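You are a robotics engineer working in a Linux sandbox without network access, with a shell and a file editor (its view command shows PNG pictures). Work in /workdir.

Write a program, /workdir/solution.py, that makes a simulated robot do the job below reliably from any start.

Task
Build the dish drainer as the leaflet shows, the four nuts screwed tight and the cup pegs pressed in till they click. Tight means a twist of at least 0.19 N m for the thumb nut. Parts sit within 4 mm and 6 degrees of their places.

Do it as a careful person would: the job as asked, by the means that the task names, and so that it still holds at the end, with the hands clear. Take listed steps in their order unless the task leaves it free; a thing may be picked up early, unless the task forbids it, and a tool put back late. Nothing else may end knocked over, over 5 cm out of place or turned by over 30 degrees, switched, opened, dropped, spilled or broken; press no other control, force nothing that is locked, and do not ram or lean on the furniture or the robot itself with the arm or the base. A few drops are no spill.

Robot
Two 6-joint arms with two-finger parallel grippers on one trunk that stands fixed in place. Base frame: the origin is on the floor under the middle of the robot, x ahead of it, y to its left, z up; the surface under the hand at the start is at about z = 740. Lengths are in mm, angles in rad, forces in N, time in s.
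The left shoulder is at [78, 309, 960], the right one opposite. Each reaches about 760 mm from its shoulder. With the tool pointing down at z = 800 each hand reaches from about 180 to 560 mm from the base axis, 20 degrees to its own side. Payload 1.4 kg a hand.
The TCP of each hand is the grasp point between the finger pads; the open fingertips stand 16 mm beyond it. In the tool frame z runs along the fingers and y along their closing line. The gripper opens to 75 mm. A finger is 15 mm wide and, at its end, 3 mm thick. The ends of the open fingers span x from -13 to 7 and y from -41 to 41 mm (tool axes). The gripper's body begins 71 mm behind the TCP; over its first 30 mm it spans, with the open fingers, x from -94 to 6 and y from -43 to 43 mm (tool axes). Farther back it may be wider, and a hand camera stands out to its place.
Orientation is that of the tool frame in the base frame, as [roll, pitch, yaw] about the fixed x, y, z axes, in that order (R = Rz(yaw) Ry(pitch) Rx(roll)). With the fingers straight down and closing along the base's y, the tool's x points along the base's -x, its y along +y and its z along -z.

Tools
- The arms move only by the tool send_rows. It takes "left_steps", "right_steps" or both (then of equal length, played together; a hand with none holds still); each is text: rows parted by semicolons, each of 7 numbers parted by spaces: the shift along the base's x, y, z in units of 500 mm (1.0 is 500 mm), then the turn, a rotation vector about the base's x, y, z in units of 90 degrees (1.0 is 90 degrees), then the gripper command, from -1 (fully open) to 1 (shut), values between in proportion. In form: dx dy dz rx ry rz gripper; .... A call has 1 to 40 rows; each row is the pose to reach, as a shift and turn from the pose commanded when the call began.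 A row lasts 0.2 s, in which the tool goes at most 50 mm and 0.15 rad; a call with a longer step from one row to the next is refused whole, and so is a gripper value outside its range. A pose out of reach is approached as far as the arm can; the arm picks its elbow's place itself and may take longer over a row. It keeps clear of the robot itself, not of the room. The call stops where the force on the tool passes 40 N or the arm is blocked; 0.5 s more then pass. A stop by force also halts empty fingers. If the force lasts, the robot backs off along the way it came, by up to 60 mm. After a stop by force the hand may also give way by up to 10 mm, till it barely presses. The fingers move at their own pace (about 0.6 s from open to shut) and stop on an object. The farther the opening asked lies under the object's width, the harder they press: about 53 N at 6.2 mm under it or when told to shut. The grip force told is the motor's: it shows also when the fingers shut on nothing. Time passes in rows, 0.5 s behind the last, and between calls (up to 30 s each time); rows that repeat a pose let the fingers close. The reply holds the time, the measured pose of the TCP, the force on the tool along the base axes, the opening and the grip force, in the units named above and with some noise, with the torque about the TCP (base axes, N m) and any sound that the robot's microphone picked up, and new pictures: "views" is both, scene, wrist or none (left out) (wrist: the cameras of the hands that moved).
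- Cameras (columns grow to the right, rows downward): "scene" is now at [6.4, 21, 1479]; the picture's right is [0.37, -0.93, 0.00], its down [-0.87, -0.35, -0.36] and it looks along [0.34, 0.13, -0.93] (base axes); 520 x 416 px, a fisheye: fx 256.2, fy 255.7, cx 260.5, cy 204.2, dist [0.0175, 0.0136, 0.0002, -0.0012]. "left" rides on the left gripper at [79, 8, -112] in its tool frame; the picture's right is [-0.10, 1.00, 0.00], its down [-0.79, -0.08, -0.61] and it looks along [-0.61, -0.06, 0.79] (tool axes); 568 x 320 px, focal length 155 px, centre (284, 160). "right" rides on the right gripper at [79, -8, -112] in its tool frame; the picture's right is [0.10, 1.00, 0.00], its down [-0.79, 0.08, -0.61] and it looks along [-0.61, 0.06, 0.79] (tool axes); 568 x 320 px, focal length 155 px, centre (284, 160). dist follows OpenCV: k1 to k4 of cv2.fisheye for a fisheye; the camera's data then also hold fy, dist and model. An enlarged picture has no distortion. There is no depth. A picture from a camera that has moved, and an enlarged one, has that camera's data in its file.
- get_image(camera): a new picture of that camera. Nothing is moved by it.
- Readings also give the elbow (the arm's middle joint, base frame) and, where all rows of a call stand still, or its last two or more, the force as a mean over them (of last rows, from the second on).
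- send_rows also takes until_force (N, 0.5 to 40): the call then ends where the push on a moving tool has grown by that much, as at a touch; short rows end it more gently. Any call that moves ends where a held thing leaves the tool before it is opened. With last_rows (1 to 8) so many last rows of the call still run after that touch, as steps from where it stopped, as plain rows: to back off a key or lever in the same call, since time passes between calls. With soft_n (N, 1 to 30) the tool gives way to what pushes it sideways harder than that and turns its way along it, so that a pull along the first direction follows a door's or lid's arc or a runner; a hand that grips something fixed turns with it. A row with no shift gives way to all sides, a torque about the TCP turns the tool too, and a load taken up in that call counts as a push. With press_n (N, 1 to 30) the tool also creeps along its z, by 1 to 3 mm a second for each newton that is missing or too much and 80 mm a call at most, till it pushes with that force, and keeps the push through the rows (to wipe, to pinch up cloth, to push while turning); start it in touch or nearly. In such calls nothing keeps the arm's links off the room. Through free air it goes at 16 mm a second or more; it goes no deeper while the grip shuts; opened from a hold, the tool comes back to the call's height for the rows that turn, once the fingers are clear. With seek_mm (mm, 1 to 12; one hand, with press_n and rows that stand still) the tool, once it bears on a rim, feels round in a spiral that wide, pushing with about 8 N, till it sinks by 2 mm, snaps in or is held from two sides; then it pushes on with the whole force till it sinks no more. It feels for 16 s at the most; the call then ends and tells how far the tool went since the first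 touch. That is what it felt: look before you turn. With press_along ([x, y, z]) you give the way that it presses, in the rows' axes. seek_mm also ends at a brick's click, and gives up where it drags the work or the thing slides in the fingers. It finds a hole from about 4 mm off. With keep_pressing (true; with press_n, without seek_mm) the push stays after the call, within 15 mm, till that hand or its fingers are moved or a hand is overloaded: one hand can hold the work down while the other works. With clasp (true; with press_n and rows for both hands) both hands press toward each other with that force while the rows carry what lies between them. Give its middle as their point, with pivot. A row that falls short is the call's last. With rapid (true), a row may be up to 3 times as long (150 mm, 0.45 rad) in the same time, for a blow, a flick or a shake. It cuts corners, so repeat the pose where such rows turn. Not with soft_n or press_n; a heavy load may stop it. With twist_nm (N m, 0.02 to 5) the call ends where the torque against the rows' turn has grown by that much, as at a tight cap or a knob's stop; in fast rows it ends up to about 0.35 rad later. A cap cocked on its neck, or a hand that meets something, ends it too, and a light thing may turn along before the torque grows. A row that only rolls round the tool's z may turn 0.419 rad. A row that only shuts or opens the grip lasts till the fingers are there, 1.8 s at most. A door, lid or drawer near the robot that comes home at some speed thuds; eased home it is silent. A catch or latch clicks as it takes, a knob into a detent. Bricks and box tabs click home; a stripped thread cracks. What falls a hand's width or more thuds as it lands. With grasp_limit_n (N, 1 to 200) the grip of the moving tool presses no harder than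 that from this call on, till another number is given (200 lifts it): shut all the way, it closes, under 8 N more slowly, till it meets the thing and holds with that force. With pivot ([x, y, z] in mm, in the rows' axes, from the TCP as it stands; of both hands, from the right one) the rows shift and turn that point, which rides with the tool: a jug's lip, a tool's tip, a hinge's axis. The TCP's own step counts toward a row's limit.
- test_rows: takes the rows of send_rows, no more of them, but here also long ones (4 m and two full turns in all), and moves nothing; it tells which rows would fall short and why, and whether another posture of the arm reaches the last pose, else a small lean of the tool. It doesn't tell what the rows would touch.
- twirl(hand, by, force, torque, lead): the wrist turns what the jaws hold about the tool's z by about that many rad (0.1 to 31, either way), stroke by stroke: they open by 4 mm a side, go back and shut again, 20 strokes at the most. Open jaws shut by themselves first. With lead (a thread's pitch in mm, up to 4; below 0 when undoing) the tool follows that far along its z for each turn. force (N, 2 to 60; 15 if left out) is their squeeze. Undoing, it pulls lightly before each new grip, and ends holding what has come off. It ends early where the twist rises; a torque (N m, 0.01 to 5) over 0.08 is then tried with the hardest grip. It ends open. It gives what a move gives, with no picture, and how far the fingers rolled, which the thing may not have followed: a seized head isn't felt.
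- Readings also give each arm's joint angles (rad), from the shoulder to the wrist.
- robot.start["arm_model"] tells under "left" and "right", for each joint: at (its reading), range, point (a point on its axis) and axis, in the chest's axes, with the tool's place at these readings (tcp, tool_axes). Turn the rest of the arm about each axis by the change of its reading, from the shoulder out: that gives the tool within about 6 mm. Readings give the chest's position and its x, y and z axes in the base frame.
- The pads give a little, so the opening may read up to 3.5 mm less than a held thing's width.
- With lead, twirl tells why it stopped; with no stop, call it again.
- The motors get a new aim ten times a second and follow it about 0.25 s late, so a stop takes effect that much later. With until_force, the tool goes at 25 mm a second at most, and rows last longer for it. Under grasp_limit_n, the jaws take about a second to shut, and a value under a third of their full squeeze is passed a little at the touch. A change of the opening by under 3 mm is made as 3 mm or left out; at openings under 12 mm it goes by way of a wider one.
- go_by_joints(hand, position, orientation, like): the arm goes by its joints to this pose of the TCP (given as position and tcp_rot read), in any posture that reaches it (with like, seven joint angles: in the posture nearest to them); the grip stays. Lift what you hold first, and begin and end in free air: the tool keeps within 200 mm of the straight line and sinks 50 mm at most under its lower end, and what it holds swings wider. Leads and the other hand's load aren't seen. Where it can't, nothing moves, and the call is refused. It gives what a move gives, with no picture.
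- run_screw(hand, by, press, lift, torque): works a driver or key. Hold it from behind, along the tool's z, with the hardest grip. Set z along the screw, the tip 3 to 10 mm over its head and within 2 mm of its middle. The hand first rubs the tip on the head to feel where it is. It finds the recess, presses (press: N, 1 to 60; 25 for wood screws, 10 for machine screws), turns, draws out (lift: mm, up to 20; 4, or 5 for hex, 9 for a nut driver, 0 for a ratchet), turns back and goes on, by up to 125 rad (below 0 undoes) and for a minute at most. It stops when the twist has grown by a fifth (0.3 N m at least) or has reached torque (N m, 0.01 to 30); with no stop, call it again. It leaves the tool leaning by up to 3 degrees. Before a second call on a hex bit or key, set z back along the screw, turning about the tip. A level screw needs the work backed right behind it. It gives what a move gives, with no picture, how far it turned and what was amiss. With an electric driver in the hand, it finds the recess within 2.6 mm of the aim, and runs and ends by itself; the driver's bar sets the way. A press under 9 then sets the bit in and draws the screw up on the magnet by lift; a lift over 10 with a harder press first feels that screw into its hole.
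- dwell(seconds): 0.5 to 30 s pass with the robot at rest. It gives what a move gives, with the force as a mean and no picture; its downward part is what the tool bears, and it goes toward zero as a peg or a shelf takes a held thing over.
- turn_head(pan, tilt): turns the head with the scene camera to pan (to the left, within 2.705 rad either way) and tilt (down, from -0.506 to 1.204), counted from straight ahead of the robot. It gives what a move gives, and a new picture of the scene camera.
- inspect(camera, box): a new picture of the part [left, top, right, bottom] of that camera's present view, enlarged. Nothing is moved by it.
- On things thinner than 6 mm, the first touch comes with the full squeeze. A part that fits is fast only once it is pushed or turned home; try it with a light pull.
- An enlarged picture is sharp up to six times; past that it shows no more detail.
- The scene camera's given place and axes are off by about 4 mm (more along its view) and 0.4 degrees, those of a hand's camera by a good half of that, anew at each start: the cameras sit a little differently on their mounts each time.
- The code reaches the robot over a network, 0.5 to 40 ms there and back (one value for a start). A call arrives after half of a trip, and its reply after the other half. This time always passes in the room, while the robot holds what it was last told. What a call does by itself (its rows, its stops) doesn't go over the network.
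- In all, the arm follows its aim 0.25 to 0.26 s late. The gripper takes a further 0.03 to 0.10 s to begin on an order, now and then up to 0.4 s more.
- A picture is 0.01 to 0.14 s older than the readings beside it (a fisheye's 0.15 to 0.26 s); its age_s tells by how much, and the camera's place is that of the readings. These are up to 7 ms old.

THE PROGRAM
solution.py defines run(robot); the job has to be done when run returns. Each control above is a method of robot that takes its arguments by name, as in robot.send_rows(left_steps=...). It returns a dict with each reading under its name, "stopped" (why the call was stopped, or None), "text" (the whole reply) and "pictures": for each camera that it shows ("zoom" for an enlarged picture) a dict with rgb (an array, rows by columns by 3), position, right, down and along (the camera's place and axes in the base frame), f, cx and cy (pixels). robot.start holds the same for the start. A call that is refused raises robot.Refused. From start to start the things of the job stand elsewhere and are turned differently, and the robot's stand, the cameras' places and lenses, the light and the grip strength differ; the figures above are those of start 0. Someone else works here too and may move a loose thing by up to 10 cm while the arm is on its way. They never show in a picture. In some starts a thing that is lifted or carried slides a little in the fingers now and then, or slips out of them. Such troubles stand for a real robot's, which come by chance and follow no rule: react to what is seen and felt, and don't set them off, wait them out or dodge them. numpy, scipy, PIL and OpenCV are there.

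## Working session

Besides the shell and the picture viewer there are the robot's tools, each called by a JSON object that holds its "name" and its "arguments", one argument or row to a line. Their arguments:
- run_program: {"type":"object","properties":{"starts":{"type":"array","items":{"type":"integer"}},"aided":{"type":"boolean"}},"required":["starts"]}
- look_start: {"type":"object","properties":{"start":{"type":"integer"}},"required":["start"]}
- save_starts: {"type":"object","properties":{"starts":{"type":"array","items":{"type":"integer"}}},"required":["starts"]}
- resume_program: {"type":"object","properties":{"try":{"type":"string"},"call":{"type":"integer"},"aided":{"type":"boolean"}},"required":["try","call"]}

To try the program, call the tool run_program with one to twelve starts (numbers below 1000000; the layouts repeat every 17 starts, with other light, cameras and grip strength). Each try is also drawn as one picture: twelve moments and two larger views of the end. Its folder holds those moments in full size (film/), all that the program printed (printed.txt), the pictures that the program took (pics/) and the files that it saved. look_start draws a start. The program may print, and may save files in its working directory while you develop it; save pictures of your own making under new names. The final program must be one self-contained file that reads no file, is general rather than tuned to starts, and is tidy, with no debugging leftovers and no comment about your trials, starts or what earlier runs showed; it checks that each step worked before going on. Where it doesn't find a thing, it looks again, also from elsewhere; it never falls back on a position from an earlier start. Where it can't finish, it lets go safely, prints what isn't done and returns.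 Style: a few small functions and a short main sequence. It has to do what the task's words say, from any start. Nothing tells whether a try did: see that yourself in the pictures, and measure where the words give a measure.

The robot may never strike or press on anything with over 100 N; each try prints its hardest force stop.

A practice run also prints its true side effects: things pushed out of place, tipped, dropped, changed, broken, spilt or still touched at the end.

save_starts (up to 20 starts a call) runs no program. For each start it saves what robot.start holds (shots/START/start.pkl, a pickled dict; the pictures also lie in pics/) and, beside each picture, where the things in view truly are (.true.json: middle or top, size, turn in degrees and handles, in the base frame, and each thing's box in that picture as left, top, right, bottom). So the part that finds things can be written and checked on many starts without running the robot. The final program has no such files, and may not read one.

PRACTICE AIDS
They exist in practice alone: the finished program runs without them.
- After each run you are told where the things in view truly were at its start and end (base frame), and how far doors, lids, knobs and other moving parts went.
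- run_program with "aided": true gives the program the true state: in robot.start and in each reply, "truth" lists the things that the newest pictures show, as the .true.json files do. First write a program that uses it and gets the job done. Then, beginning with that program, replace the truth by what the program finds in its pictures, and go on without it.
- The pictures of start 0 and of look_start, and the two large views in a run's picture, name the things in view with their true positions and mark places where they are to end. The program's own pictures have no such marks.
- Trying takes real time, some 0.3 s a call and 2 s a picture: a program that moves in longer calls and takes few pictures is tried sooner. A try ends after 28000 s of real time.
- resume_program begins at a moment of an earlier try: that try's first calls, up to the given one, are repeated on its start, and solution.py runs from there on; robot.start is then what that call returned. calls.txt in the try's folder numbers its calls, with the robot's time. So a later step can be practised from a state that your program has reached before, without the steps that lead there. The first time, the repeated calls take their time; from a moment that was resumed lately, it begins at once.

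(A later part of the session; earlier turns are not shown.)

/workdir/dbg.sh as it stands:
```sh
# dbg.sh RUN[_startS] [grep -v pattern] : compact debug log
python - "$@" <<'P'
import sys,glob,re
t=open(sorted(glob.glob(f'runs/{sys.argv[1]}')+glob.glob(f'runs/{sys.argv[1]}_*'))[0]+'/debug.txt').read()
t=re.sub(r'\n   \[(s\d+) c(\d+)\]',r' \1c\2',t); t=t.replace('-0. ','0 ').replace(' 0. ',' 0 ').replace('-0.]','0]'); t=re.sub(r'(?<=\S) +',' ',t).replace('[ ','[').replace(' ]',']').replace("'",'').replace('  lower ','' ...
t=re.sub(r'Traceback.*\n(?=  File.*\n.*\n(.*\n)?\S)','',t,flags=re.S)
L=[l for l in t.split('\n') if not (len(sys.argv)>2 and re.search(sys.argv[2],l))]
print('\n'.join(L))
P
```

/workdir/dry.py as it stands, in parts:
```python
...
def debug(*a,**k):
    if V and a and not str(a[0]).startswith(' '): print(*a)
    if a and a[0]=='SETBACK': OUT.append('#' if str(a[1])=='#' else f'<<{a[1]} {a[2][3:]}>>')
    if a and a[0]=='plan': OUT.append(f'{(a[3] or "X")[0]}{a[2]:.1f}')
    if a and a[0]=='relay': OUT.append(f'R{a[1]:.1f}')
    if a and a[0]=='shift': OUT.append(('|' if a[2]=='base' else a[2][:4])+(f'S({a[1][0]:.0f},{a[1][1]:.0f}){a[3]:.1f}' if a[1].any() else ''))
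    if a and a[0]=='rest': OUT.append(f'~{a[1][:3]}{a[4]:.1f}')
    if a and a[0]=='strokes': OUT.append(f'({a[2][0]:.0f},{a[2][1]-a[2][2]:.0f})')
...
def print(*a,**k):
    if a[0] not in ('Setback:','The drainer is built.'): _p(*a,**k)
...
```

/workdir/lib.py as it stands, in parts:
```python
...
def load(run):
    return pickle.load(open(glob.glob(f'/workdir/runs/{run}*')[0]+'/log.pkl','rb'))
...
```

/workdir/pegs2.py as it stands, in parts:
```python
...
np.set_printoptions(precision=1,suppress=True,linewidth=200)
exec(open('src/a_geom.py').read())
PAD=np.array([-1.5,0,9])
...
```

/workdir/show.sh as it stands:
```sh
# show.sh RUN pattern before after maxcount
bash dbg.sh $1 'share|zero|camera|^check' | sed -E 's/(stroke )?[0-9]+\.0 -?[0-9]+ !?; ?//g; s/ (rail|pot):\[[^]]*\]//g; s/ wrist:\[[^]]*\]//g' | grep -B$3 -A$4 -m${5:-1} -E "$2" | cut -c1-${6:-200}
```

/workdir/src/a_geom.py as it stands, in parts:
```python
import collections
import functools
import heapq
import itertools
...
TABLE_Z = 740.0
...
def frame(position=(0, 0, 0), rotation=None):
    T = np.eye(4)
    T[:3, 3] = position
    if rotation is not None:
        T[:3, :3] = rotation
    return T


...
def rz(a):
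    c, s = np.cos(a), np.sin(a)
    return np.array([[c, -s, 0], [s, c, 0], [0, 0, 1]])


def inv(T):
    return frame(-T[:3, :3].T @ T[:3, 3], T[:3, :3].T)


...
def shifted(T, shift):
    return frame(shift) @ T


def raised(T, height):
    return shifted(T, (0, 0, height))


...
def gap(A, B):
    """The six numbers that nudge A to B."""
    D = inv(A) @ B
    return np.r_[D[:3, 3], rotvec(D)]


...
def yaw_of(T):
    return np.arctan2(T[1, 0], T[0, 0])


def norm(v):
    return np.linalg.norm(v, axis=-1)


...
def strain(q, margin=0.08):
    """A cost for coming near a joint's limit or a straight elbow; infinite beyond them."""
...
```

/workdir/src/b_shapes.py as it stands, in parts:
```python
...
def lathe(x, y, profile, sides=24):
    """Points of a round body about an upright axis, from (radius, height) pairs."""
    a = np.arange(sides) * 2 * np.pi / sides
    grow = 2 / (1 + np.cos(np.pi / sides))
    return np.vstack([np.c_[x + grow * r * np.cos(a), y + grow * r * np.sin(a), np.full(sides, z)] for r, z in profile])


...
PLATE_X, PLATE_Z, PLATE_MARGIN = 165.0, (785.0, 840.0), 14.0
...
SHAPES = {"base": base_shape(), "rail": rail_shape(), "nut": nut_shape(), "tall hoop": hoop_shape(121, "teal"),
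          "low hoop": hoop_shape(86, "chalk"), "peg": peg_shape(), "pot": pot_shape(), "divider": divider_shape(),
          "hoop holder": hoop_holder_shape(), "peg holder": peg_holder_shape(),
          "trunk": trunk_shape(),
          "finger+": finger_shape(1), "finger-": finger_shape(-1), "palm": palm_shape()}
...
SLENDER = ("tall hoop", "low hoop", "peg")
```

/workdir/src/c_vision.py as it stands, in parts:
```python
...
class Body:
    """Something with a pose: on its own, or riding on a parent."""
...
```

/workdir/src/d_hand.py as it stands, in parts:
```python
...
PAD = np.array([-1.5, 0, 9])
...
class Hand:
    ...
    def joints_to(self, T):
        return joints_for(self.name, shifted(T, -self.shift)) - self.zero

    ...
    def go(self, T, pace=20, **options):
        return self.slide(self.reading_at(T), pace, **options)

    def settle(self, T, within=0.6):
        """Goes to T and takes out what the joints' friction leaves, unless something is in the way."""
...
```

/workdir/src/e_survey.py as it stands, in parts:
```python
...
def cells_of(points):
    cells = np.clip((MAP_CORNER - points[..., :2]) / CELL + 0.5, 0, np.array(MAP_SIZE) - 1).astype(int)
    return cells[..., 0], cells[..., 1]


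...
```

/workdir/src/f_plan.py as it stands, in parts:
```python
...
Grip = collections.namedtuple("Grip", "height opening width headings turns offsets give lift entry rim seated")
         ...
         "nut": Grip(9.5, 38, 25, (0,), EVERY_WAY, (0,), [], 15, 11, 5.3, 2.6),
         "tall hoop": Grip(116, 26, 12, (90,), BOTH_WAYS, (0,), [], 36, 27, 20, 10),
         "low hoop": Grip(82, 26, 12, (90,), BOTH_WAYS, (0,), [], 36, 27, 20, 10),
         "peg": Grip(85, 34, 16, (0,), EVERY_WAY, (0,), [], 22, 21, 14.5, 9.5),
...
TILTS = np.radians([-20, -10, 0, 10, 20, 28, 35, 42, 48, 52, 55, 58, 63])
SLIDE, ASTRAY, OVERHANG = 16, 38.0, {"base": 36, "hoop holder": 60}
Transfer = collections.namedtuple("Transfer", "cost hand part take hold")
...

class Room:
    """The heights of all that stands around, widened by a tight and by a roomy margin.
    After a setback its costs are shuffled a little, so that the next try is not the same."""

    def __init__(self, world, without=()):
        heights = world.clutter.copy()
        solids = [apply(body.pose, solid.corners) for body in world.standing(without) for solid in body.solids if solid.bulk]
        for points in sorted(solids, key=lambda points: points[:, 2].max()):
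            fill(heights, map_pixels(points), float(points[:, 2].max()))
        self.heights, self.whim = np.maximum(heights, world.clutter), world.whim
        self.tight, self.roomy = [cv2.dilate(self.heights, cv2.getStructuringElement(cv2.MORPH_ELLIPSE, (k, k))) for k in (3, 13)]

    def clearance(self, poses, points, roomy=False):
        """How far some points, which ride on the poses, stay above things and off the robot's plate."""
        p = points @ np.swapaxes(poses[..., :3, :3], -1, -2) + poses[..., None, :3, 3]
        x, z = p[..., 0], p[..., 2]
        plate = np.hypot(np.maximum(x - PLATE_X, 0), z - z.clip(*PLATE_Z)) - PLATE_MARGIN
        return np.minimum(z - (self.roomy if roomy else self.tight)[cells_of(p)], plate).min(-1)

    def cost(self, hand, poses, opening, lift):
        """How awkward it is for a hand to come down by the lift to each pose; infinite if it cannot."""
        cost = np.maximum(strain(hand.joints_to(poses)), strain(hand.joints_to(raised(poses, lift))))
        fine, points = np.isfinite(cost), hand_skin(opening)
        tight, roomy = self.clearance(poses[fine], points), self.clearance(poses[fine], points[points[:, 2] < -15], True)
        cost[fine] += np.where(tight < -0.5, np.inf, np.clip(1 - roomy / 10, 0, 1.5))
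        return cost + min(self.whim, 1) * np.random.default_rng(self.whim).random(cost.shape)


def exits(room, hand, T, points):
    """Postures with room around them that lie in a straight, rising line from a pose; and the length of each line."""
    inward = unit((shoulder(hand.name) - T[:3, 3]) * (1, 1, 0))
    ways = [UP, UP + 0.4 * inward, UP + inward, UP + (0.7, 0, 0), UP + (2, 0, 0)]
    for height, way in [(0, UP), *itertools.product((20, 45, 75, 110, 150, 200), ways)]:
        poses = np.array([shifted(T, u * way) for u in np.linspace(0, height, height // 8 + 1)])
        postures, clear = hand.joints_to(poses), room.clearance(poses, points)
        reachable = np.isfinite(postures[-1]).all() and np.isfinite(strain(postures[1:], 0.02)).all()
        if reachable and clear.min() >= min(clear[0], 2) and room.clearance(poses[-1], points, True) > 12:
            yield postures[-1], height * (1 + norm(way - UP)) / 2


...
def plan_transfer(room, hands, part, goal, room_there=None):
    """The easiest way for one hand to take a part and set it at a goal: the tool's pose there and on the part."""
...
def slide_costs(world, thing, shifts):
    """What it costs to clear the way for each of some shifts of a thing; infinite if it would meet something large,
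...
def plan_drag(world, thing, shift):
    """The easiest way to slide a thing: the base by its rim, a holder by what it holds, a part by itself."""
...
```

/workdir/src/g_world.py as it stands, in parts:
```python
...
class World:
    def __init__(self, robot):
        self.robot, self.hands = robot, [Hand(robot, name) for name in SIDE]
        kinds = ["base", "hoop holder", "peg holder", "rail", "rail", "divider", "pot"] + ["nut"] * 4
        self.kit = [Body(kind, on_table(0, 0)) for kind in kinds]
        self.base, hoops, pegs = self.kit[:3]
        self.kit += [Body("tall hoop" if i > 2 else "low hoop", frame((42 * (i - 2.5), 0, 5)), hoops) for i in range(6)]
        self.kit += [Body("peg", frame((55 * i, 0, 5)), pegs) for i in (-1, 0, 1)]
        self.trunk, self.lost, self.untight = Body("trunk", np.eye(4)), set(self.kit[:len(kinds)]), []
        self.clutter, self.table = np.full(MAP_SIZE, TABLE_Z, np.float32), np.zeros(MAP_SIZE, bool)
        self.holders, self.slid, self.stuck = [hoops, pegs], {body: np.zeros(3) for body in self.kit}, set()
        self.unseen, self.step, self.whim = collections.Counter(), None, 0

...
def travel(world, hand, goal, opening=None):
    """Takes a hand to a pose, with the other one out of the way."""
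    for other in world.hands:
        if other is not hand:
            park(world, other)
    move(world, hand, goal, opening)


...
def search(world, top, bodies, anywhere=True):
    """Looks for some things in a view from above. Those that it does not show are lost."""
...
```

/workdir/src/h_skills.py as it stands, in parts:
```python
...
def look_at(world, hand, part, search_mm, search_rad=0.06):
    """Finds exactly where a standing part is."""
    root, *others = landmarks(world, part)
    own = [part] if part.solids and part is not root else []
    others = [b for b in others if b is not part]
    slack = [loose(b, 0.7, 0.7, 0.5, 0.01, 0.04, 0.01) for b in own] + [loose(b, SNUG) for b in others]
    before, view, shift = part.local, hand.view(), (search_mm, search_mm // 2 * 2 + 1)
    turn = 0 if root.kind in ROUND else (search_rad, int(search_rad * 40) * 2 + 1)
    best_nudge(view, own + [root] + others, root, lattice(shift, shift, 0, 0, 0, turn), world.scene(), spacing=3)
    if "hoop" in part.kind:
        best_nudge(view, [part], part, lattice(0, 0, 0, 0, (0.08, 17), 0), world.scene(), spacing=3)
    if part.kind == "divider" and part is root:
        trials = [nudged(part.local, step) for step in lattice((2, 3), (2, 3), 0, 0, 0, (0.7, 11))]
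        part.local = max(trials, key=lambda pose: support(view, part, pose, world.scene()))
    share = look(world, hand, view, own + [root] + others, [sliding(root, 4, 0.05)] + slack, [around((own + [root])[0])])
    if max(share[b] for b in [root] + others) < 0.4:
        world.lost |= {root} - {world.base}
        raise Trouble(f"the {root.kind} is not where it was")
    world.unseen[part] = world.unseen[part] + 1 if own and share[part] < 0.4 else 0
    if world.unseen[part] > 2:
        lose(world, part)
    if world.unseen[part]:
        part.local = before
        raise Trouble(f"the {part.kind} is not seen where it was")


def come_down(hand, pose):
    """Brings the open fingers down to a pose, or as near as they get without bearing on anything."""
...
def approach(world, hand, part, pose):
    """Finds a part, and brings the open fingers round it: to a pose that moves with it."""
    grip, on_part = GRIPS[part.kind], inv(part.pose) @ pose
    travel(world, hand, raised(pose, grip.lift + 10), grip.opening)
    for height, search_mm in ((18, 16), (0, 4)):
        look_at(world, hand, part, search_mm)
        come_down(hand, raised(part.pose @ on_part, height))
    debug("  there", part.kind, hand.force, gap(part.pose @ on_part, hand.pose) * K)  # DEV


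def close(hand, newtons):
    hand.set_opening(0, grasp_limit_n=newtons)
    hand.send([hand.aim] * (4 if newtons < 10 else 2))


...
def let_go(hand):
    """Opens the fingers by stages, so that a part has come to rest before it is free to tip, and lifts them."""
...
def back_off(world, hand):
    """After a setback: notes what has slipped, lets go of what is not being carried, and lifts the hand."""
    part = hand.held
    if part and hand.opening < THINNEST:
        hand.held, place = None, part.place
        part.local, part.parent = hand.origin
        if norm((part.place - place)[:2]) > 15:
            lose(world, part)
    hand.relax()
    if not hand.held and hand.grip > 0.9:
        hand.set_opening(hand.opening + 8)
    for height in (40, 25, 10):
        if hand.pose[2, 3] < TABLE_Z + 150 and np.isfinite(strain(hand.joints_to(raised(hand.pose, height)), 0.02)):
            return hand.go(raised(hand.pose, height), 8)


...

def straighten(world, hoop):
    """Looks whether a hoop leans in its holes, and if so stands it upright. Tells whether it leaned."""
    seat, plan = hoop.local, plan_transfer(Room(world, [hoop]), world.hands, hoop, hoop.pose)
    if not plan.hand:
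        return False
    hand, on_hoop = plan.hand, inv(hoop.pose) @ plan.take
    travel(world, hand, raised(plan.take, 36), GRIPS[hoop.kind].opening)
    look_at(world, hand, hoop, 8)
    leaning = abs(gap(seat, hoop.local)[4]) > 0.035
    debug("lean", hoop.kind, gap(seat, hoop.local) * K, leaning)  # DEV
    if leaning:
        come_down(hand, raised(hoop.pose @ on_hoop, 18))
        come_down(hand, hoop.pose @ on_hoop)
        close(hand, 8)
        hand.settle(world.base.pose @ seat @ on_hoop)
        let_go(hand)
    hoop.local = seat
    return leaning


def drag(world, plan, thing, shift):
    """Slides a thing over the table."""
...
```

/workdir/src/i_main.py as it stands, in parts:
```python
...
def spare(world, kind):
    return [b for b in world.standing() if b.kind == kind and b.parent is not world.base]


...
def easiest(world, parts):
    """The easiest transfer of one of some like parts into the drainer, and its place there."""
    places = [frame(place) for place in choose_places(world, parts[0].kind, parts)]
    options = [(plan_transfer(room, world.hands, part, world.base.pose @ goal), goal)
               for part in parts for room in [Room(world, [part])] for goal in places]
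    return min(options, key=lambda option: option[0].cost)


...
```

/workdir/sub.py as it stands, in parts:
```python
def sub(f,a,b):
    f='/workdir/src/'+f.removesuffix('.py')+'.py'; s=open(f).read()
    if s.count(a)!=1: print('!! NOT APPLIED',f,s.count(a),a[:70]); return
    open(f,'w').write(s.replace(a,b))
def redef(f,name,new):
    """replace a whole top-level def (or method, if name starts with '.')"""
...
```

View /workdir/v/a.png

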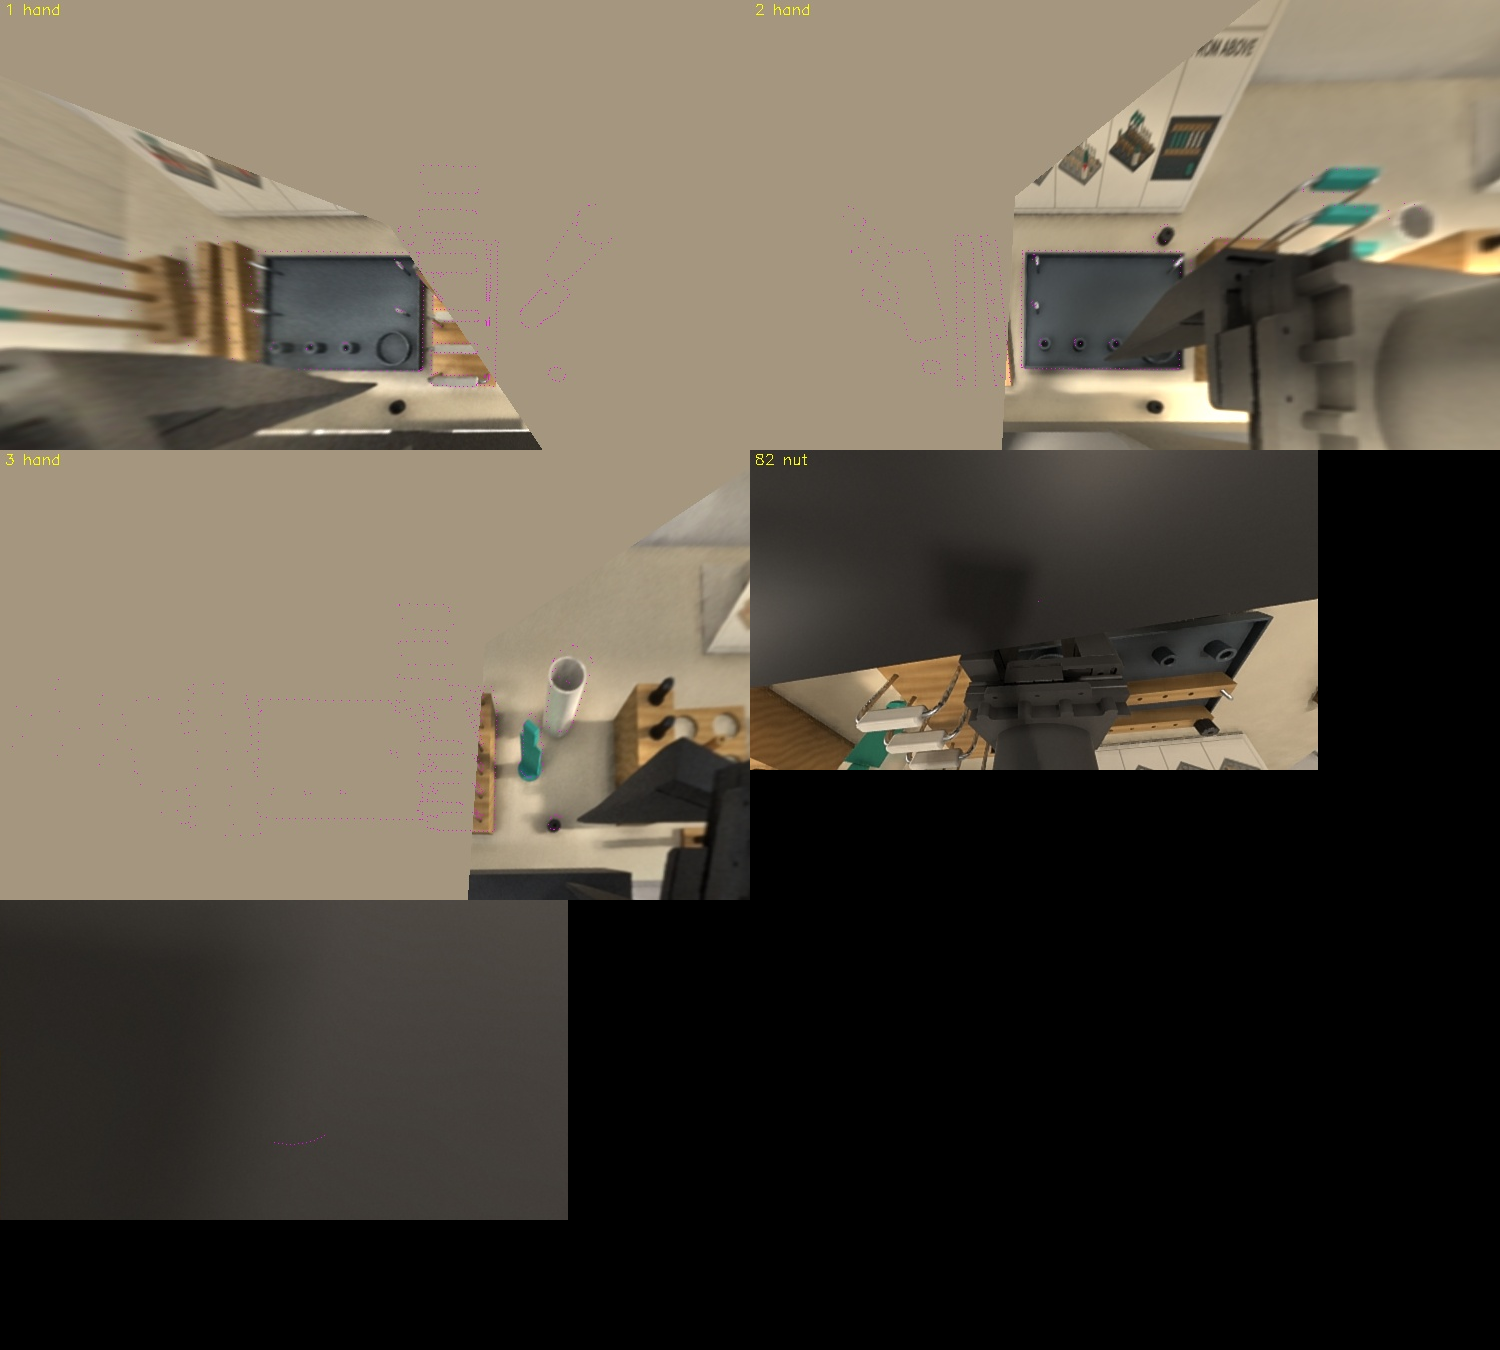

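```bash
cd /workdir && ls -d runs/0[45]*_start{9,26,43,60,77} 2>/dev/null; for r in 052_start60 052_start77; do [ -d runs/$r ] && { echo $r; grep -h "find base" runs/$r/debug.txt | head -1;  bash show.sh $r "^plan nut.*\[1[789][0-9]" 0 8 1 200; }; done; bash show.sh 053_start99 "SETBACK no hand" 24 1 1 200;  bash show.sh 053_start92 "SETBACK something" 7 0 2 200;  bash dbg.sh 053_start92 | tail -22 | cut -c1-200
```

```text
runs/041_start9
runs/043_start77
runs/044_start77
runs/045_start9
22.4 0 -0.5; lower 20.0 0 2.2; lower 20.1 1 5.6; lower 19.8 2 3.9; lower 19.5 3 4.2; lower 19.4 4 3.2; lower 19.8 5 0.8; lower 19.7 6 0.4;
  slide [-0.5 0 -0.9] 0.86 0.92
  look {tall hoop: 0.74, base: 0.97, rail: 0.97} pinch:[-0.6 0 -0.1 0.4 0 2.] base:[-0.1 0.1 0 0 0 0.4] s109c1163
  TRUE tall hoop held [-1.7 -2.6 0.8] tilt 1 rel [0.7 -1.9 0.8]
  seated 0 0 [-1.1 2.3 21. 5.1 8.9 -0.5]
  slide [-0.5 0 -0.9] 0.95 0.98
  look {tall hoop: 0.78, base: 0.98, rail: 0.97} pinch:[-0.1 0 -0.2 1.4 0 1.3] base:[0.1 0 0 0 0 -0.4] s110c1167
  TRUE tall hoop held [-0.7 -2.5 0.1] tilt 0 rel [0.5 -0.9 0.1]
  miss [-0.1 2.1 3.3 2.1 6.2 -1.4]
  look {tall hoop: 0.8, base: 0.99, rail: 0.97} pinch:[-0.7 0 0 0.5 0 0.9] base:[-0.3 -0.3 0 0 0 1.1] s111c1171
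  TRUE tall hoop held [-0.8 -1.9 0.5] tilt 1 rel [0.3 -0.6 0.5]
  miss [2.4 -0.1 -1.3 -6. -6.7 -1.9]
  look {tall hoop: 0.78, base: 0.98, rail: 0.97} pinch:[-0.7 0 0.1 1.3 0 1.2] base:[0.3 0.3 0 0 0 -1.6] s112c1175
  TRUE tall hoop held [0.2 -2.9 -0.4] tilt 0 rel [1. 0 -0.4]
  miss [-0.7 -1.1 -0.2 -0.1 4.2 2.4]
22.3 0 0.1; lower 17.3 0 -2.4; lower 10.3 0 -1.2; lower 3.8 0 0.6; lower -0.3 0 0.2; lower -0.9 1 7.3;
  slide [0. 0 0.] 0.90 0.90
  look {tall hoop: 0.74, base: 1.0, rail: 0.98} pinch:[0 0 0 1.6 0 -0.9] base:[-0.3 0.1 0 0 0 0.9] s113c1185
  TRUE tall hoop held [0.3 -2.1 -0.2] tilt 0 rel [0.5 0 -0.2]
  seated 0 0 [0.1 1.1 0 3.4 1.5 -4.6]
  look {tall hoop: 0.91, base: 0.97, rail: 0.98} base:[-0.9 -1.3 0 0 0 -3.] tall hoop:[0.3 0.2 0.1 -4.7 -1.4 0.1] s114c1193
  TRUE tall hoop stand [0.7 -3.3 -0.1] tilt 0 rel [0.5 -0.4 -0.1]
CHECKPOINT tall_hoop1 1193
plan tall hoop inf None [557.4 -305.3 746.1] [-17. 38. 8.8]
SETBACK no hand can bring a tall hoop to its place [<lambda>, build, do_step, add_part] 1193
CHECKPOINT tall_hoop 1207
  look {tall hoop: 0.82, base: 0.82, rail: 0.93, pot: 0.69} base:[1.5 0.1 0 0 0 3.7] tall hoop:[0.3 0 0 0.2 -6.1 2.1] s161c1619
  TRUE tall hoop stand [3.2 1.5 -0.2] tilt 0 rel [0 -1.2 -0.2]
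lean tall hoop [0.3 0 0 0.2 -6.1 2.1] False
  look {tall hoop: 0.88, base: 0.93, rail: 0.9, pot: 0.93} base:[2.3 -1.7 0 0 0 -0.9] tall hoop:[0.4 0 0 0.9 -64.4 6.1] s162c1626
  TRUE tall hoop stand [2.3 2.6 -0.3] tilt 4 rel [0.6 -0.2 -0.3]
lean tall hoop [0.4 0 0 0.9 -64.4 6.1] True
  touch [1.4 -1.4 19.8] 10.33494286722032
SETBACK something is in the way of the left hand [<lambda>, build, straighten, come_down] 1631
--
  look {tall hoop: 0.88, base: 0.95, rail: 0.92, pot: 0.93} base:[0.6 -1.1 0 0 0 -4.] tall hoop:[0.1 0 0 0.1 -2.4 -1.5] s165c1657
  TRUE tall hoop stand [2.1 2.3 -0.3] tilt 4 rel [0.5 -0.3 -0.3]
lean tall hoop [0.1 0 0 0.1 -2.4 -1.5] False
  look {tall hoop: 0.69, base: 0.99, rail: 0.91, pot: 0.88} base:[2.3 -2.1 0 0 0 2.3] tall hoop:[0 0.1 0.1 -0.1 55.3 3.6] s166c1661
  TRUE tall hoop stand [1.3 2.2 -0.2] tilt 4 rel [0.5 -0.7 -0.2]
lean tall hoop [0 0.1 0.1 -0.1 55.3 3.6] True
  touch [1.2 -0.8 18.4] 10.9041044617029
SETBACK something is in the way of the left hand [<lambda>, build, straighten, come_down] 1665
check peg holder 0.77 [386.6 310.9 740.] s163c1645
CHECKPOINT end 1645
  look {tall hoop: 0.83, base: 0.87, rail: 0.93, pot: 0.53} wrist:[0.1 0.2 -0.1 7.7 1. -0.1] base:[1.7 0.8 0 0 0 2.4] tall hoop:[0.2 0 0 -0.5 -6.3 2.3] rail:[0 0 0 0 0 0] rail:[0 0 0 0 0 0.] pot:[0 0 
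  TRUE tall hoop stand [2.4 1.7 -0.2] tilt 0 rel [-0.1 -1.1 -0.2]
lean tall hoop [0.2 0 0 -0.5 -6.3 2.3] False
  look {tall hoop: 0.88, base: 0.95, rail: 0.92, pot: 0.93} wrist:[-0.2 0 -0.9 1.5 6. -1.] base:[0.6 -1.1 0 0 0 -4.] tall hoop:[0.1 0 0 0.1 -2.4 -1.5] rail:[0 0 0 0 0 0.1] rail:[0 0 0 0 0 -0.1] pot:[0
  TRUE tall hoop stand [2.1 2.3 -0.3] tilt 4 rel [0.5 -0.3 -0.3]
lean tall hoop [0.1 0 0 0.1 -2.4 -1.5] False
  look {tall hoop: 0.69, base: 0.99, rail: 0.91, pot: 0.88} wrist:[-0.4 0.3 -0.7 4.5 6.8 -1.2] base:[2.3 -2.1 0 0 0 2.3] tall hoop:[0 0.1 0.1 -0.1 55.3 3.6] rail:[0 0 0 0 0 0.1] rail:[0 0 0 0 0 0] pot
  TRUE tall hoop stand [1.3 2.2 -0.2] tilt 4 rel [0.5 -0.7 -0.2]
lean tall hoop [0 0.1 0.1 -0.1 55.3 3.6] True
  touch [1.2 -0.8 18.4] 10.9041044617029
SETBACK something is in the way of the left hand [<lambda>, build, straighten, come_down] 1665
check base 0.65 [371.5 -45.6 740.]
check hoop holder 0.7 [411.8 -277. 740.]
check peg holder 0.76 [386.6 310.9 740.] s167c1679
CHECKPOINT end 1679
  look {tall hoop: 0.9, base: 0.95, rail: 0.96, pot: 0.81} wrist:[-0.1 0.3 0.3 3.7 9.6 -1.1] base:[2.1 -1.6 0 0 0 1.5] tall hoop:[0.2 0 0 -1.9 -4.9 5.1] rail:[0.1 0 0 0 -0.1 0.1] rail:[0 -0.1 0 0 0 -0
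  TRUE tall hoop stand [1.8 2.7 -0.2] tilt 0 rel [-0.1 -1. -0.2]
lean tall hoop [0.2 0 0 -1.9 -4.9 5.1] False
VERDICT 14 of 17: rail 1.6/0, rail 1.0/0, tall 1.2/0, tall 4.1/4 BAD(410.0, 5.0, 810.0), tall 3.0/4, low 0.6/0, low 0.8/0, low 2.3/2, pot 1.2/0, divi 1.2/0, nut 0.6/0, nut 1.7/0, nut 1.6/0, nut 0.5/0,
```

```bash
cd /workdir && cat lib.py | head -40; grep -E "^(plan|relay|shift|rest|find)" runs/053_start99/debug.txt | cut -c1-120 | head -44; cat > t5.py <<'E'
exec(open('lib.py').read())
import __main__
Body.__setstate__=lambda s,d:s.__dict__.update(d,solids=SHAPES.get(d['kind'],[]))
def ck(run,name): return pickle.load(open(f'runs/{run}/{name}.pkl','rb'))[0]
def roompic(w,fn='v/a.png'):
    H=Room(w).heights-TABLE_Z; im=np.dstack([np.clip(H*2+60*(H>0),0,255)]*3).astype(np.uint8); im[...,0]=np.where(w.table&(H==0),120,im[...,0]); cv2.imwrite(fn,im[30:,100:650])
E
cat > t6.py <<'E'
exec(open('t5.py').read())
w=ck('053_start99','tall_hoop1'); roompic(w)
part=spare(w,'tall hoop')[0]; th=w.holders[0]; here=th.local
shifts = lathe(0, 0, [(32, 0),(60, 0), (90, 0), (120, 0)] , 8) @ here[:3, :3].T
for s,c in zip(shifts,slide_costs(w,th,shifts)):
    if np.isfinite(c):
        th.local=shifted(here,s); e=easiest(w,[part])[0].cost; th.local=here
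        print(s.round(),c,round(e,1),round(plan_drag(w,th,s).cost,1))
E
python t6.py
```

```text
import glob, pickle, os
for _f in sorted(glob.glob('/workdir/src/[a-z]_*.py')):
    exec(compile(open(_f).read(),_f,'exec'))
from PIL import Image
np.set_printoptions(precision=2,suppress=True,linewidth=170)
def load(run):
    return pickle.load(open(glob.glob(f'/workdir/runs/{run}*')[0]+'/log.pkl','rb'))
def readpose(r,h): return frame(r[h+'_position'],Rotation.from_euler('xyz',r[h+'_tcp_rot']).as_matrix())
def overlay(view,bodies,scene=None,scale=2,allo=False,edges=None):
    im=cv2.resize(view.rgb,None,fx=scale,fy=scale,interpolation=cv2.INTER_CUBIC)
    def dots(px,col):
        for p in px:
            x,y=((p+0.5)*scale-0.5).round().astype(int)
            if 0<=x<im.shape[1] and 0<=y<im.shape[0]: im[y,x]=col; 
    for b in bodies:
        if allo:
            for s in b.solids:
                old=s.traced; s.traced=True
            P,_,_=outline(b,view,2.0); px,d=view.project(P); dots(px[d>20],(255,0,255))
        else:
            e=Edges(b,view,scene or bodies,1.5); dots(e.pixels(),(255,0,255))
    return im
def grid(ims,cols,out):
    h=max(i.shape[0] for i in ims);w=max(i.shape[1] for i in ims)
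    M=np.zeros((h*((len(ims)+cols-1)//cols),w*cols,3),np.uint8)
    for k,i in enumerate(ims): M[(k//cols)*h:(k//cols)*h+i.shape[0],(k%cols)*w:(k%cols)*w+i.shape[1]]=i
    Image.fromarray(M).save(out)
def hand_bodies(T,opening):
    tool=Body('palm',T)
    return [tool,Body('finger+',frame((0,opening/2,0)),tool),Body('finger-',frame((0,-opening/2,0)),tool)]
def truth_scene(things):
    out=[]
    for t in things:
        k={'drainer base':'base','drainer rail':'rail','cutlery pot':'pot','pot divider':'divider','thumb nut':'nut','cup peg':'peg'}.get(t['name'],t['name'])
        out.append(Body(k,frame((*t['centre'][:2],t['foot_top_z'][0]),rz(np.radians(t['yaw'])))))
    return out
import sys, json
def debug(*a,**k): pass
def snap(*a,**k): pass
for _c in (Body,Solid,Hand,World): setattr(sys.modules['__main__'],_c.__name__,_c)
find base 0.54 [577.8 -54.9 740. ]
find hoop holder 0.4 [ 476.8 -303.9  740. ]
find peg holder 0.78 [444.4 307.7 740. ]
find rail 0.59 [504.6 156.3 740. ]
find rail 0.6 [545.  214.4 740. ]
find divider 0.85 [ 777.8 -403.2  740. ]
find pot 0.81 [ 687.2 -299.1  740. ]
find nut 0.95 [738.5  90.4 740. ]
find nut 0.96 [361.1  -6.  740. ]
find nut 0.79 [407.9  84.4 740. ]
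find nut 0.77 [419.   27.8 740. ]
rest nut [361.1  -6.  740. ] [540. 270. 740.] 2.0472650620207458 left
rest nut [407.9  84.4 740. ] [580. 310. 740.] 2.818605653233591 left
rest nut [419.   27.8 740. ] [600. 270. 740.] 3.7044566176347287 left
shift [-140.   20.    0.] base 0.164132362988117
plan rail 1.0914080878049424 left [504.6 156.3 740. ] [ 0.  78.   8.8]
plan rail 0.279705588946227 left [545.  214.4 740. ] [ 0.  -2.   8.8]
shift [0. 0. 0.] base inf
plan nut 0.0 left [540.6 272.1 740. ] [-125.   78.   35.]
plan nut 0.29018949549116296 left [580.8 310.1 740. ] [-125.   -2.   35.]
plan nut 1.0365453867742167 left [600.6 269.5 740. ] [125.  -2.  35.]
plan nut 5.679878705917031 left [738.5  90.4 740. ] [125.  78.  35.]
shift [0. 0. 0.] base inf
plan tall hoop 1.6677386137207544 right [ 497.8 -305.   745. ] [-85.   38.    8.8]
plan tall hoop inf None [ 538.3 -302.1  745. ] [-51.   38.    8.8]
relay 1.537257534643048
shift [-33.2   1.5  -0. ] hoop holder 0.0
plan tall hoop 1.4088522198037223 right [ 513.5 -303.3  745.7] [-51.   38.    8.8]
plan tall hoop inf None [ 557.4 -305.3  746.1] [-17.   38.    8.8]
shift [0. 0. 0.] base inf
plan tall hoop inf None [ 557.4 -305.3  746.1] [-17.   38.    8.8]
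shift [0. 0. 0.] base inf
plan tall hoop inf None [ 557.4 -305.3  746.1] [-17.   38.    8.8]
shift [0. 0. 0.] base inf
plan tall hoop inf None [ 557.4 -305.3  746.1] [-17.   38.    8.8]
shift [0. 0. 0.] base inf
plan tall hoop inf None [ 557.4 -305.3  746.1] [-17.   38.    8.8]
shift [0. 0. 0.] base inf
plan tall hoop inf None [ 557.4 -305.3  746.1] [-17.   38.    8.8]
shift [0. 0. 0.] base inf
plan tall hoop inf None [ 557.4 -305.3  746.1] [-17.   38.    8.8]
[33. -1.  0.] 0.0 inf 0.1
[24. 23.  0.] 0.0 inf 0.1
[ 1. 33. -0.] 0.0 inf 0.1
[-23.  24.  -0.] 0.0 inf 0.1
[-24. -23.  -0.] 0.0 inf 0.1
[ -1. -33.   0.] 0.0 inf 0.1
[ 23. -24.   0.] 0.0 inf 0.1
[62. -3.  1.] 0.0 inf 0.1
[46. 42.  0.] 0.0 inf 0.1
[ -3. -62.   0.] 0.0 inf 0.1
[ 42. -46.   0.] 0.0 inf 0.1
[93. -4.  1.] 1.5 inf 0.3
[ -4. -93.   0.] 0.0 inf 0.1
[ 63. -69.   1.] 0.0 inf 0.1
[125.  -5.   1.] 1.5 inf 0.1
[ 84. -92.   1.] 0.0 inf 0.2
```

View /workdir/v/a.png

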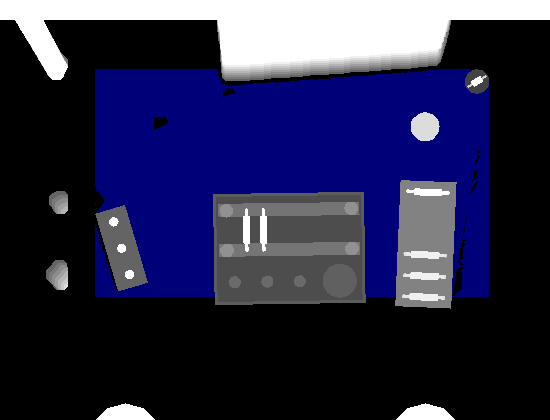

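```bash
cd /workdir && python sh.py 053_start94 6 8 40 -g; for s in 85 88 89 91 92 93 94 96 97 98 99 100; do grep -h -A1 -E "^plan rail" runs/053_start$s/debug.txt | grep look | cut -c1-24 | tr -d '\n'; echo; done; cat sh.py
```

```text
  look {'rail': 0.95} wr  look {'rail': 0.96} wr
  look {'rail': 0.99} wr  look {'rail': 0.98} wr
  look {'rail': 0.0} wri  look {'rail': 0.97} wr  look {'rail': 0.98} wr
  look {'rail': 0.93} wr  look {'rail': 0.96} wr
  look {'rail': 1.0} wri  look {'rail': 1.0} wri
  look {'rail': 0.87} wr  look {'rail': 0.98} wr
  look {'rail': 0.74} wr  look {'rail': 0.97} wr  look {'rail': 0.91} wr
  look {'rail': 0.98} wr  look {'rail': 1.0} wri
  look {'rail': 0.99} wr  look {'rail': 0.91} wr
  look {'rail': 0.84} wr  look {'rail': 0.04} wr  look {'rail': 0.98} wr
  look {'rail': 0.96} wr  look {'rail': 0.97} wr
  look {'rail': 0.98} wr  look {'rail': 0.98} wr
import sys,glob,cv2,numpy as np
# sh.py RUN n n n  -> v/a.png (stack of snaps), -g gamma, -z only zoom panels
a=[x for x in sys.argv[2:] if x[0]!='-']; d=sorted(glob.glob(f'runs/{sys.argv[1]}')+glob.glob(f'runs/{sys.argv[1]}_*'))[0]; P=[]
for n in a:
    im=cv2.imread(f'{d}/s{int(n):03d}.jpg')
    ps=[im] if im.shape[0]!=320 else [im[:,i:i+568] for i in range(0,im.shape[1],568)]
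    P+=ps[-1:] if '-z' in sys.argv else ps
if '-g' in sys.argv: P=[(255*(p/255.)**.55).astype(np.uint8) for p in P]
h=max(p.shape[0] for p in P); w=max(p.shape[1] for p in P); c=2 if len(P)<=4 or w>600 or ('-z' not in sys.argv) else 3
M=np.zeros((h*((len(P)+c-1)//c),w*c,3),np.uint8)
for k,p in enumerate(P): M[k//c*h:k//c*h+p.shape[0],k%c*w:k%c*w+p.shape[1]]=p
cv2.imwrite('v/a.png',M)
```

View /workdir/v/a.png

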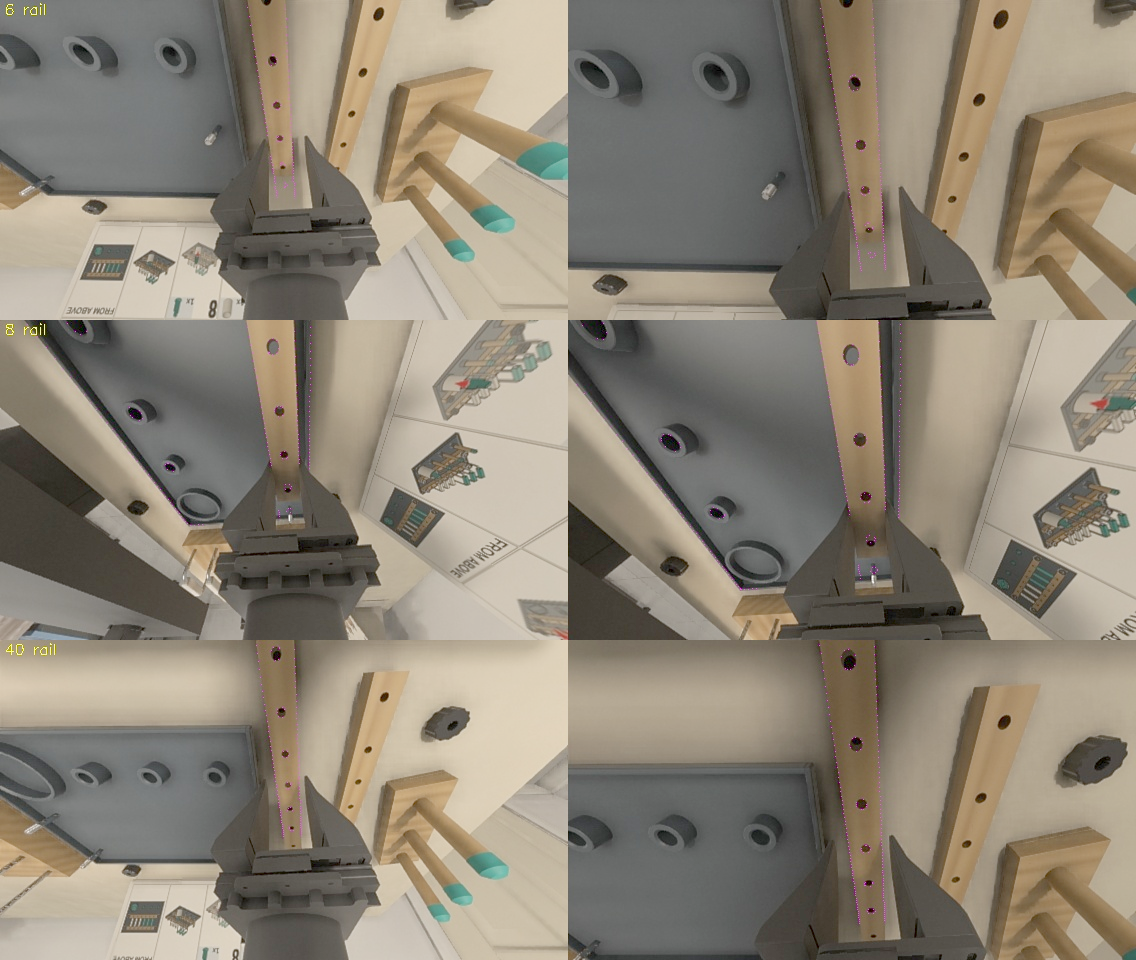

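```bash
cd /workdir && cat > t7.py <<'E'
import re,glob,json,numpy as np
np.set_printoptions(precision=1,suppress=True)
B={0:(475,-50),1:(505,-83),2:(552,50),3:(547,-23),4:(530,57),5:(529,60),6:(506,8),7:(454,-39),8:(489,100),9:(364,50),10:(535,-16),11:(464,-30),12:(474,-48),13:(441,44),14:(575,-52),15:(538,5),16:(449,-42)}
for f in sorted(glob.glob('runs/05[23]*/debug.txt')):
    s=int(re.search(r'start(\d+)',f)[1]); t=open(f).read()
    b=np.array(re.search(r'find base \S+ \[(.*?)\]',t)[1].split(),float)[:2]-B[s%17]
    z=[np.array(m.split(),float) for m in re.findall(r'zero \[.*?\] \[(.*?)\]',t)[:2]]
    print(s,b,*z)
E
python t7.py; bash show.sh 045_start9 "nut" 0 6 2 200 | head -20
```

```text
51 [-2.2 -1.5] [-6.5 -0.4 -0.4] [-15.1  -3.7  -0. ]
52 [-3.3 -0.3] [ 4.7 -0.9 -0. ] [ 0.5 -2.8 -0.3]
53 [-0.1  5.4] [10.9  4.6 -0.2] [-9.1  1.6 -0. ]
54 [-1.5 -0.6] [13.1 -0.1 -0.1] [-10.1  -3.7   0.2]
56 [-1.6 -0.2] [-5.6  0.4  0.3] [-5.4 -1.9  0.2]
59 [2.2 3.4] [4.4 2.2 0.2] [-1.9  7.7 -0.1]
61 [1.7 3.4] [-8.2  8.6 -0.2] [1.2 3.9 0.2]
62 [-3.3  1.8] [-4.8  2.2 -0. ] [-7.5  0.4  0.1]
65 [-3.7 -2. ] [-3.  -1.9  0.3] [-13.2  -7.7  -0.5]
66 [8.8 2.8] [-0.5 -1.2  0.3] [-0.4 -1.1  0. ]
67 [ 3.2 -1.2] [-3.8 -4.2  0. ] [11.8 -1.4 -0.8]
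78 [ 0.9 -3.5] [-6.8  3.7  0.2] [-1.4 -1.8 -0.2]
100 [-1.1  0. ] [-3.8 -0.  -0.1] [-2.7  0.6 -0.5]
85 [ 2.5 -0.7] [-3.6  1.6 -0.2] [-11.8  -1.3  -0.1]
88 [-0.1  4.1] [13.5  2.1  0.1] [-6.7  0.1 -0.5]
89 [3. 5.] [8.3 4.1 0.3] [ 0.   2.  -0.1]
91 [-2.3  5.3] [-15.8   8.3  -0.3] [-1.2  2.3 -0.4]
92 [5.  2.7] [ 4.6  2.6 -0.2] [-4.5  2.1 -0.1]
93 [-2.5  1.2] [ 2.1 -2.  -0.1] [-2.5  5.9 -0.6]
94 [9.5 4.9] [12.3  2.  -0.1] [-3.   0.5 -0.2]
96 [ 6.3 -1.2] [ 2.5 -0.5 -0.2] [ 1.8 -0.1 -0.5]
97 [1.5 5.6] [-2.7  7.5 -0.2] [10.9  2.  -0.4]
98 [-5.5 -1.4] [ 0.4  2.7 -0.3] [ 8.2 -1.6 -0.1]
99 [ 2.8 -2.9] [ 0.7 -1.2  0.5] [-10.7  -5.7  -0.4]
```

```bash
cd /workdir && for s in 85 88 89 91 92 96 97 98 100; do echo -n "$s rel: "; grep -h -B3 -E "^CHECKPOINT (tall_hoop[210]|low_hoop[210])" runs/053_start$s/debug.txt | grep "TRUE.*hoop stand" | sed -E 's/.*tilt ([0-9]).*/\1/' | tr '\n' ' '; echo -n " end: "; grep -h "^lean" runs/053_start$s/debug.txt | sed -E 's/.*\[(.*)\]/\1/' | awk '{printf "%s%s ", $5, ($7=="True"?"!":"")}'; echo; done
```

```text
85 rel: 1 0 3 0 0 0  end: -57.8! -4.6 39.9! 0. -0.1 30.1 
88 rel: 0 1 0 0 0 1  end: -2.4 -23.1 2. 
89 rel: 0 1 1 0 2 0  end: -60.8! 20.4 -2.4 -7.3 19.4 -1.8 
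91 rel: 2 0 0 0 2 3  end: 58.! -2.8 -2.4 -26.8 -3.2 1. 
92 rel: 3 2 0 2 0 0  end: -6.1 -64.4! -6.3 -2.4 55.3! -4.9 
96 rel: 2 2 0 0 1 0  end: -5.6 59.7! 58.3! -4.5 -4.4 1.8 
97 rel: 2 1 0 0 0 0  end: 4.3 -48.! 57.4! 2.7 27.5 31.6 
98 rel: 0 1 0 2 3 0  end: -10. -2.9 -9.1 
100 rel: 0 2 1 0 0 0  end: 7.3 56.2! 6.3 5.6 41.9! 6.8 6.9 8.1 7.6 
```

```bash
cd /workdir && cat sub.py && cat > e1.py <<'E'
exec(open('sub.py').read())
F,G,H,M='src/f_plan.py','src/g_world.py','src/h_skills.py','src/i_main.py'
sub(F,'Grip(116, 26','Grip(107, 26'); sub(F,'Grip(82, 26','Grip(73, 26')
sub(F,'"hoop holder": 60}','"hoop holder": 90}')
sub(F,'''class Room:
''','''def carried(poses, points):
    return points @ np.swapaxes(poses[..., :3, :3], -1, -2) + poses[..., None, :3, 3]


def off_plate(points):
    """How far some points keep off the margin round the robot's plate."""
    x, z = points[..., 0], points[..., 2]
    return np.hypot(np.maximum(x - PLATE_X, 0), z - z.clip(*PLATE_Z)).min(-1) - PLATE_MARGIN


def blind(poses):
    """Whether the robot's plate may hide the fingertips from the hand's camera."""
    return off_plate(carried(poses, np.linspace((79, 0, -112), PAD, 12))) < -4


class Room:
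''')
redef(F,'.clearance','''    def clearance(self, poses, points, roomy=False):
        """How far some points, which ride on the poses, stay above things and off the robot's plate."""
        p = carried(poses, points)
        return np.minimum((p[..., 2] - (self.roomy if roomy else self.tight)[cells_of(p)]).min(-1), off_plate(p))
''')
sub(F,'np.clip(1 - roomy / 10, 0, 1.5))','np.clip(1 - roomy / 10, 0, 1.5)) + 2 * blind(poses[fine])')
sub(F,'''        postures, clear = hand.joints_to(poses), room.clearance(poses, points)
        reachable = np.isfinite(postures[-1]).all() and np.isfinite(strain(postures[1:], 0.02)).all()
        if reachable and clear.min() >= min(clear[0], 2) and room.clearance(poses[-1], points, True) > 12:
''','''        postures, clear, plate = hand.joints_to(poses), room.clearance(poses, points), off_plate(carried(poses, points))
        reachable = np.isfinite(postures[-1]).all() and np.isfinite(strain(postures[1:], 0.02)).all()
        free = clear.min() >= min(clear[0], 2) and plate.min() >= min(plate[0], 16)
        if reachable and free and room.clearance(poses[-1], points, True) > 12:
''')
sub(G,'self.unseen, self.step, self.whim = collections.Counter(), None, 0','self.unseen, self.doubted, self.step, self.whim = collections.Counter(), set(), None, 0')
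sub(H,'''    if max(share[b] for b in [root] + others) < 0.4:
        world.lost |= {root} - {world.base}
''','''    slid_along = root.kind == "rail" and share[root] < 0.9 and root not in world.doubted
    if slid_along or max(share[b] for b in [root] + others) < 0.4:
        world.doubted |= {root} if slid_along else set()
        world.lost |= {root} - {world.base}
''')
sub(H,'''    """Finds exactly where a standing part is."""''','''    """Finds exactly where a standing part is. A rail that was moved along itself looks much the same from close by."""''')
sub(H,'''        look_at(world, hand, part, search_mm)
        come_down(''','''        if not blind(pose):
            look_at(world, hand, part, search_mm)
        come_down(''')
sub(H,'''        if norm((part.place - place)[:2]) > 15:
''','''        if part.kind not in SLENDER or norm((part.place - place)[:2]) > 15:
''')
sub(H,'''            return hand.go(raised(hand.pose, height), 8)
''','''            with contextlib.suppress(Trouble):
                hand.go(raised(hand.pose, height), 8)
            return
''')
sub('src/a_geom.py','import collections\n','import collections\nimport contextlib\n')
redef(H,'straighten','''def straighten(world, hoop):
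    """Looks whether a hoop leans in its holes, and if so stands it upright with the fingertips. Tells whether it leaned."""
    seat = hoop.local = frame(hoop.local[:3, 3], rz(np.pi * round(yaw_of(hoop.local) / np.pi)))
    plan = plan_transfer(Room(world, [hoop]), world.hands, hoop, hoop.pose)
    if not plan.hand:
        return False
    hand, on_hoop = plan.hand, inv(hoop.pose) @ raised(plan.take, 9)
    travel(world, hand, raised(plan.take, 44), 19)
    look_at(world, hand, hoop, 8)
    leaning = abs(gap(seat, hoop.local)[4]) > 0.035
    debug("lean", hoop.kind, gap(seat, hoop.local) * K, leaning)  # DEV
    if leaning:
        come_down(hand, raised(hoop.pose @ on_hoop, 18))
        look_at(world, hand, hoop, 4)
        come_down(hand, hoop.pose @ on_hoop)
        close(hand, 8)
        hand.settle(world.base.pose @ seat @ on_hoop)
        let_go(hand)
    hoop.local = seat
    return leaning
''')
E
python e1.py && time bash dryall.sh 2>&1 | cut -c1-420
```

```text
def sub(f,a,b):
    f='/workdir/src/'+f.removesuffix('.py')+'.py'; s=open(f).read()
    if s.count(a)!=1: print('!! NOT APPLIED',f,s.count(a),a[:70]); return
    open(f,'w').write(s.replace(a,b))
def redef(f,name,new):
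    """replace a whole top-level def (or method, if name starts with '.')"""
    import re
    f='/workdir/src/'+f.removesuffix('.py')+'.py'; s=open(f).read()
    pat=(r'^    def %s\(.*?(?=^    def |^    @|^\S|\Z)'%name[1:]) if name[0]=='.' else (r'^def %s\(.*?(?=^[^\s)]|\Z)'%name)
    m=re.search(pat,s,re.S|re.M)
    if not m: print('!! NO DEF',name); return
    tail=re.search(r'\n*\Z',m[0])[0]
    open(f,'w').write(s[:m.start()]+(new.strip('\n')+tail if new else '')+s[m.end():])Traceback (most recent call last):
  File "/workdir/e1.py", line 3, in <module>
    sub(F,'Grip(116, 26','Grip(107, 26'); sub(F,'Grip(82, 26','Grip(73, 26')
    ~~~^^^^^^^^^^^^^^^^^^^^^^^^^^^^^^^^^
  File "<string>", line 2, in sub
FileNotFoundError: [Errno 2] No such file or directory: '/workdir/src/src/f_plan.py'
```

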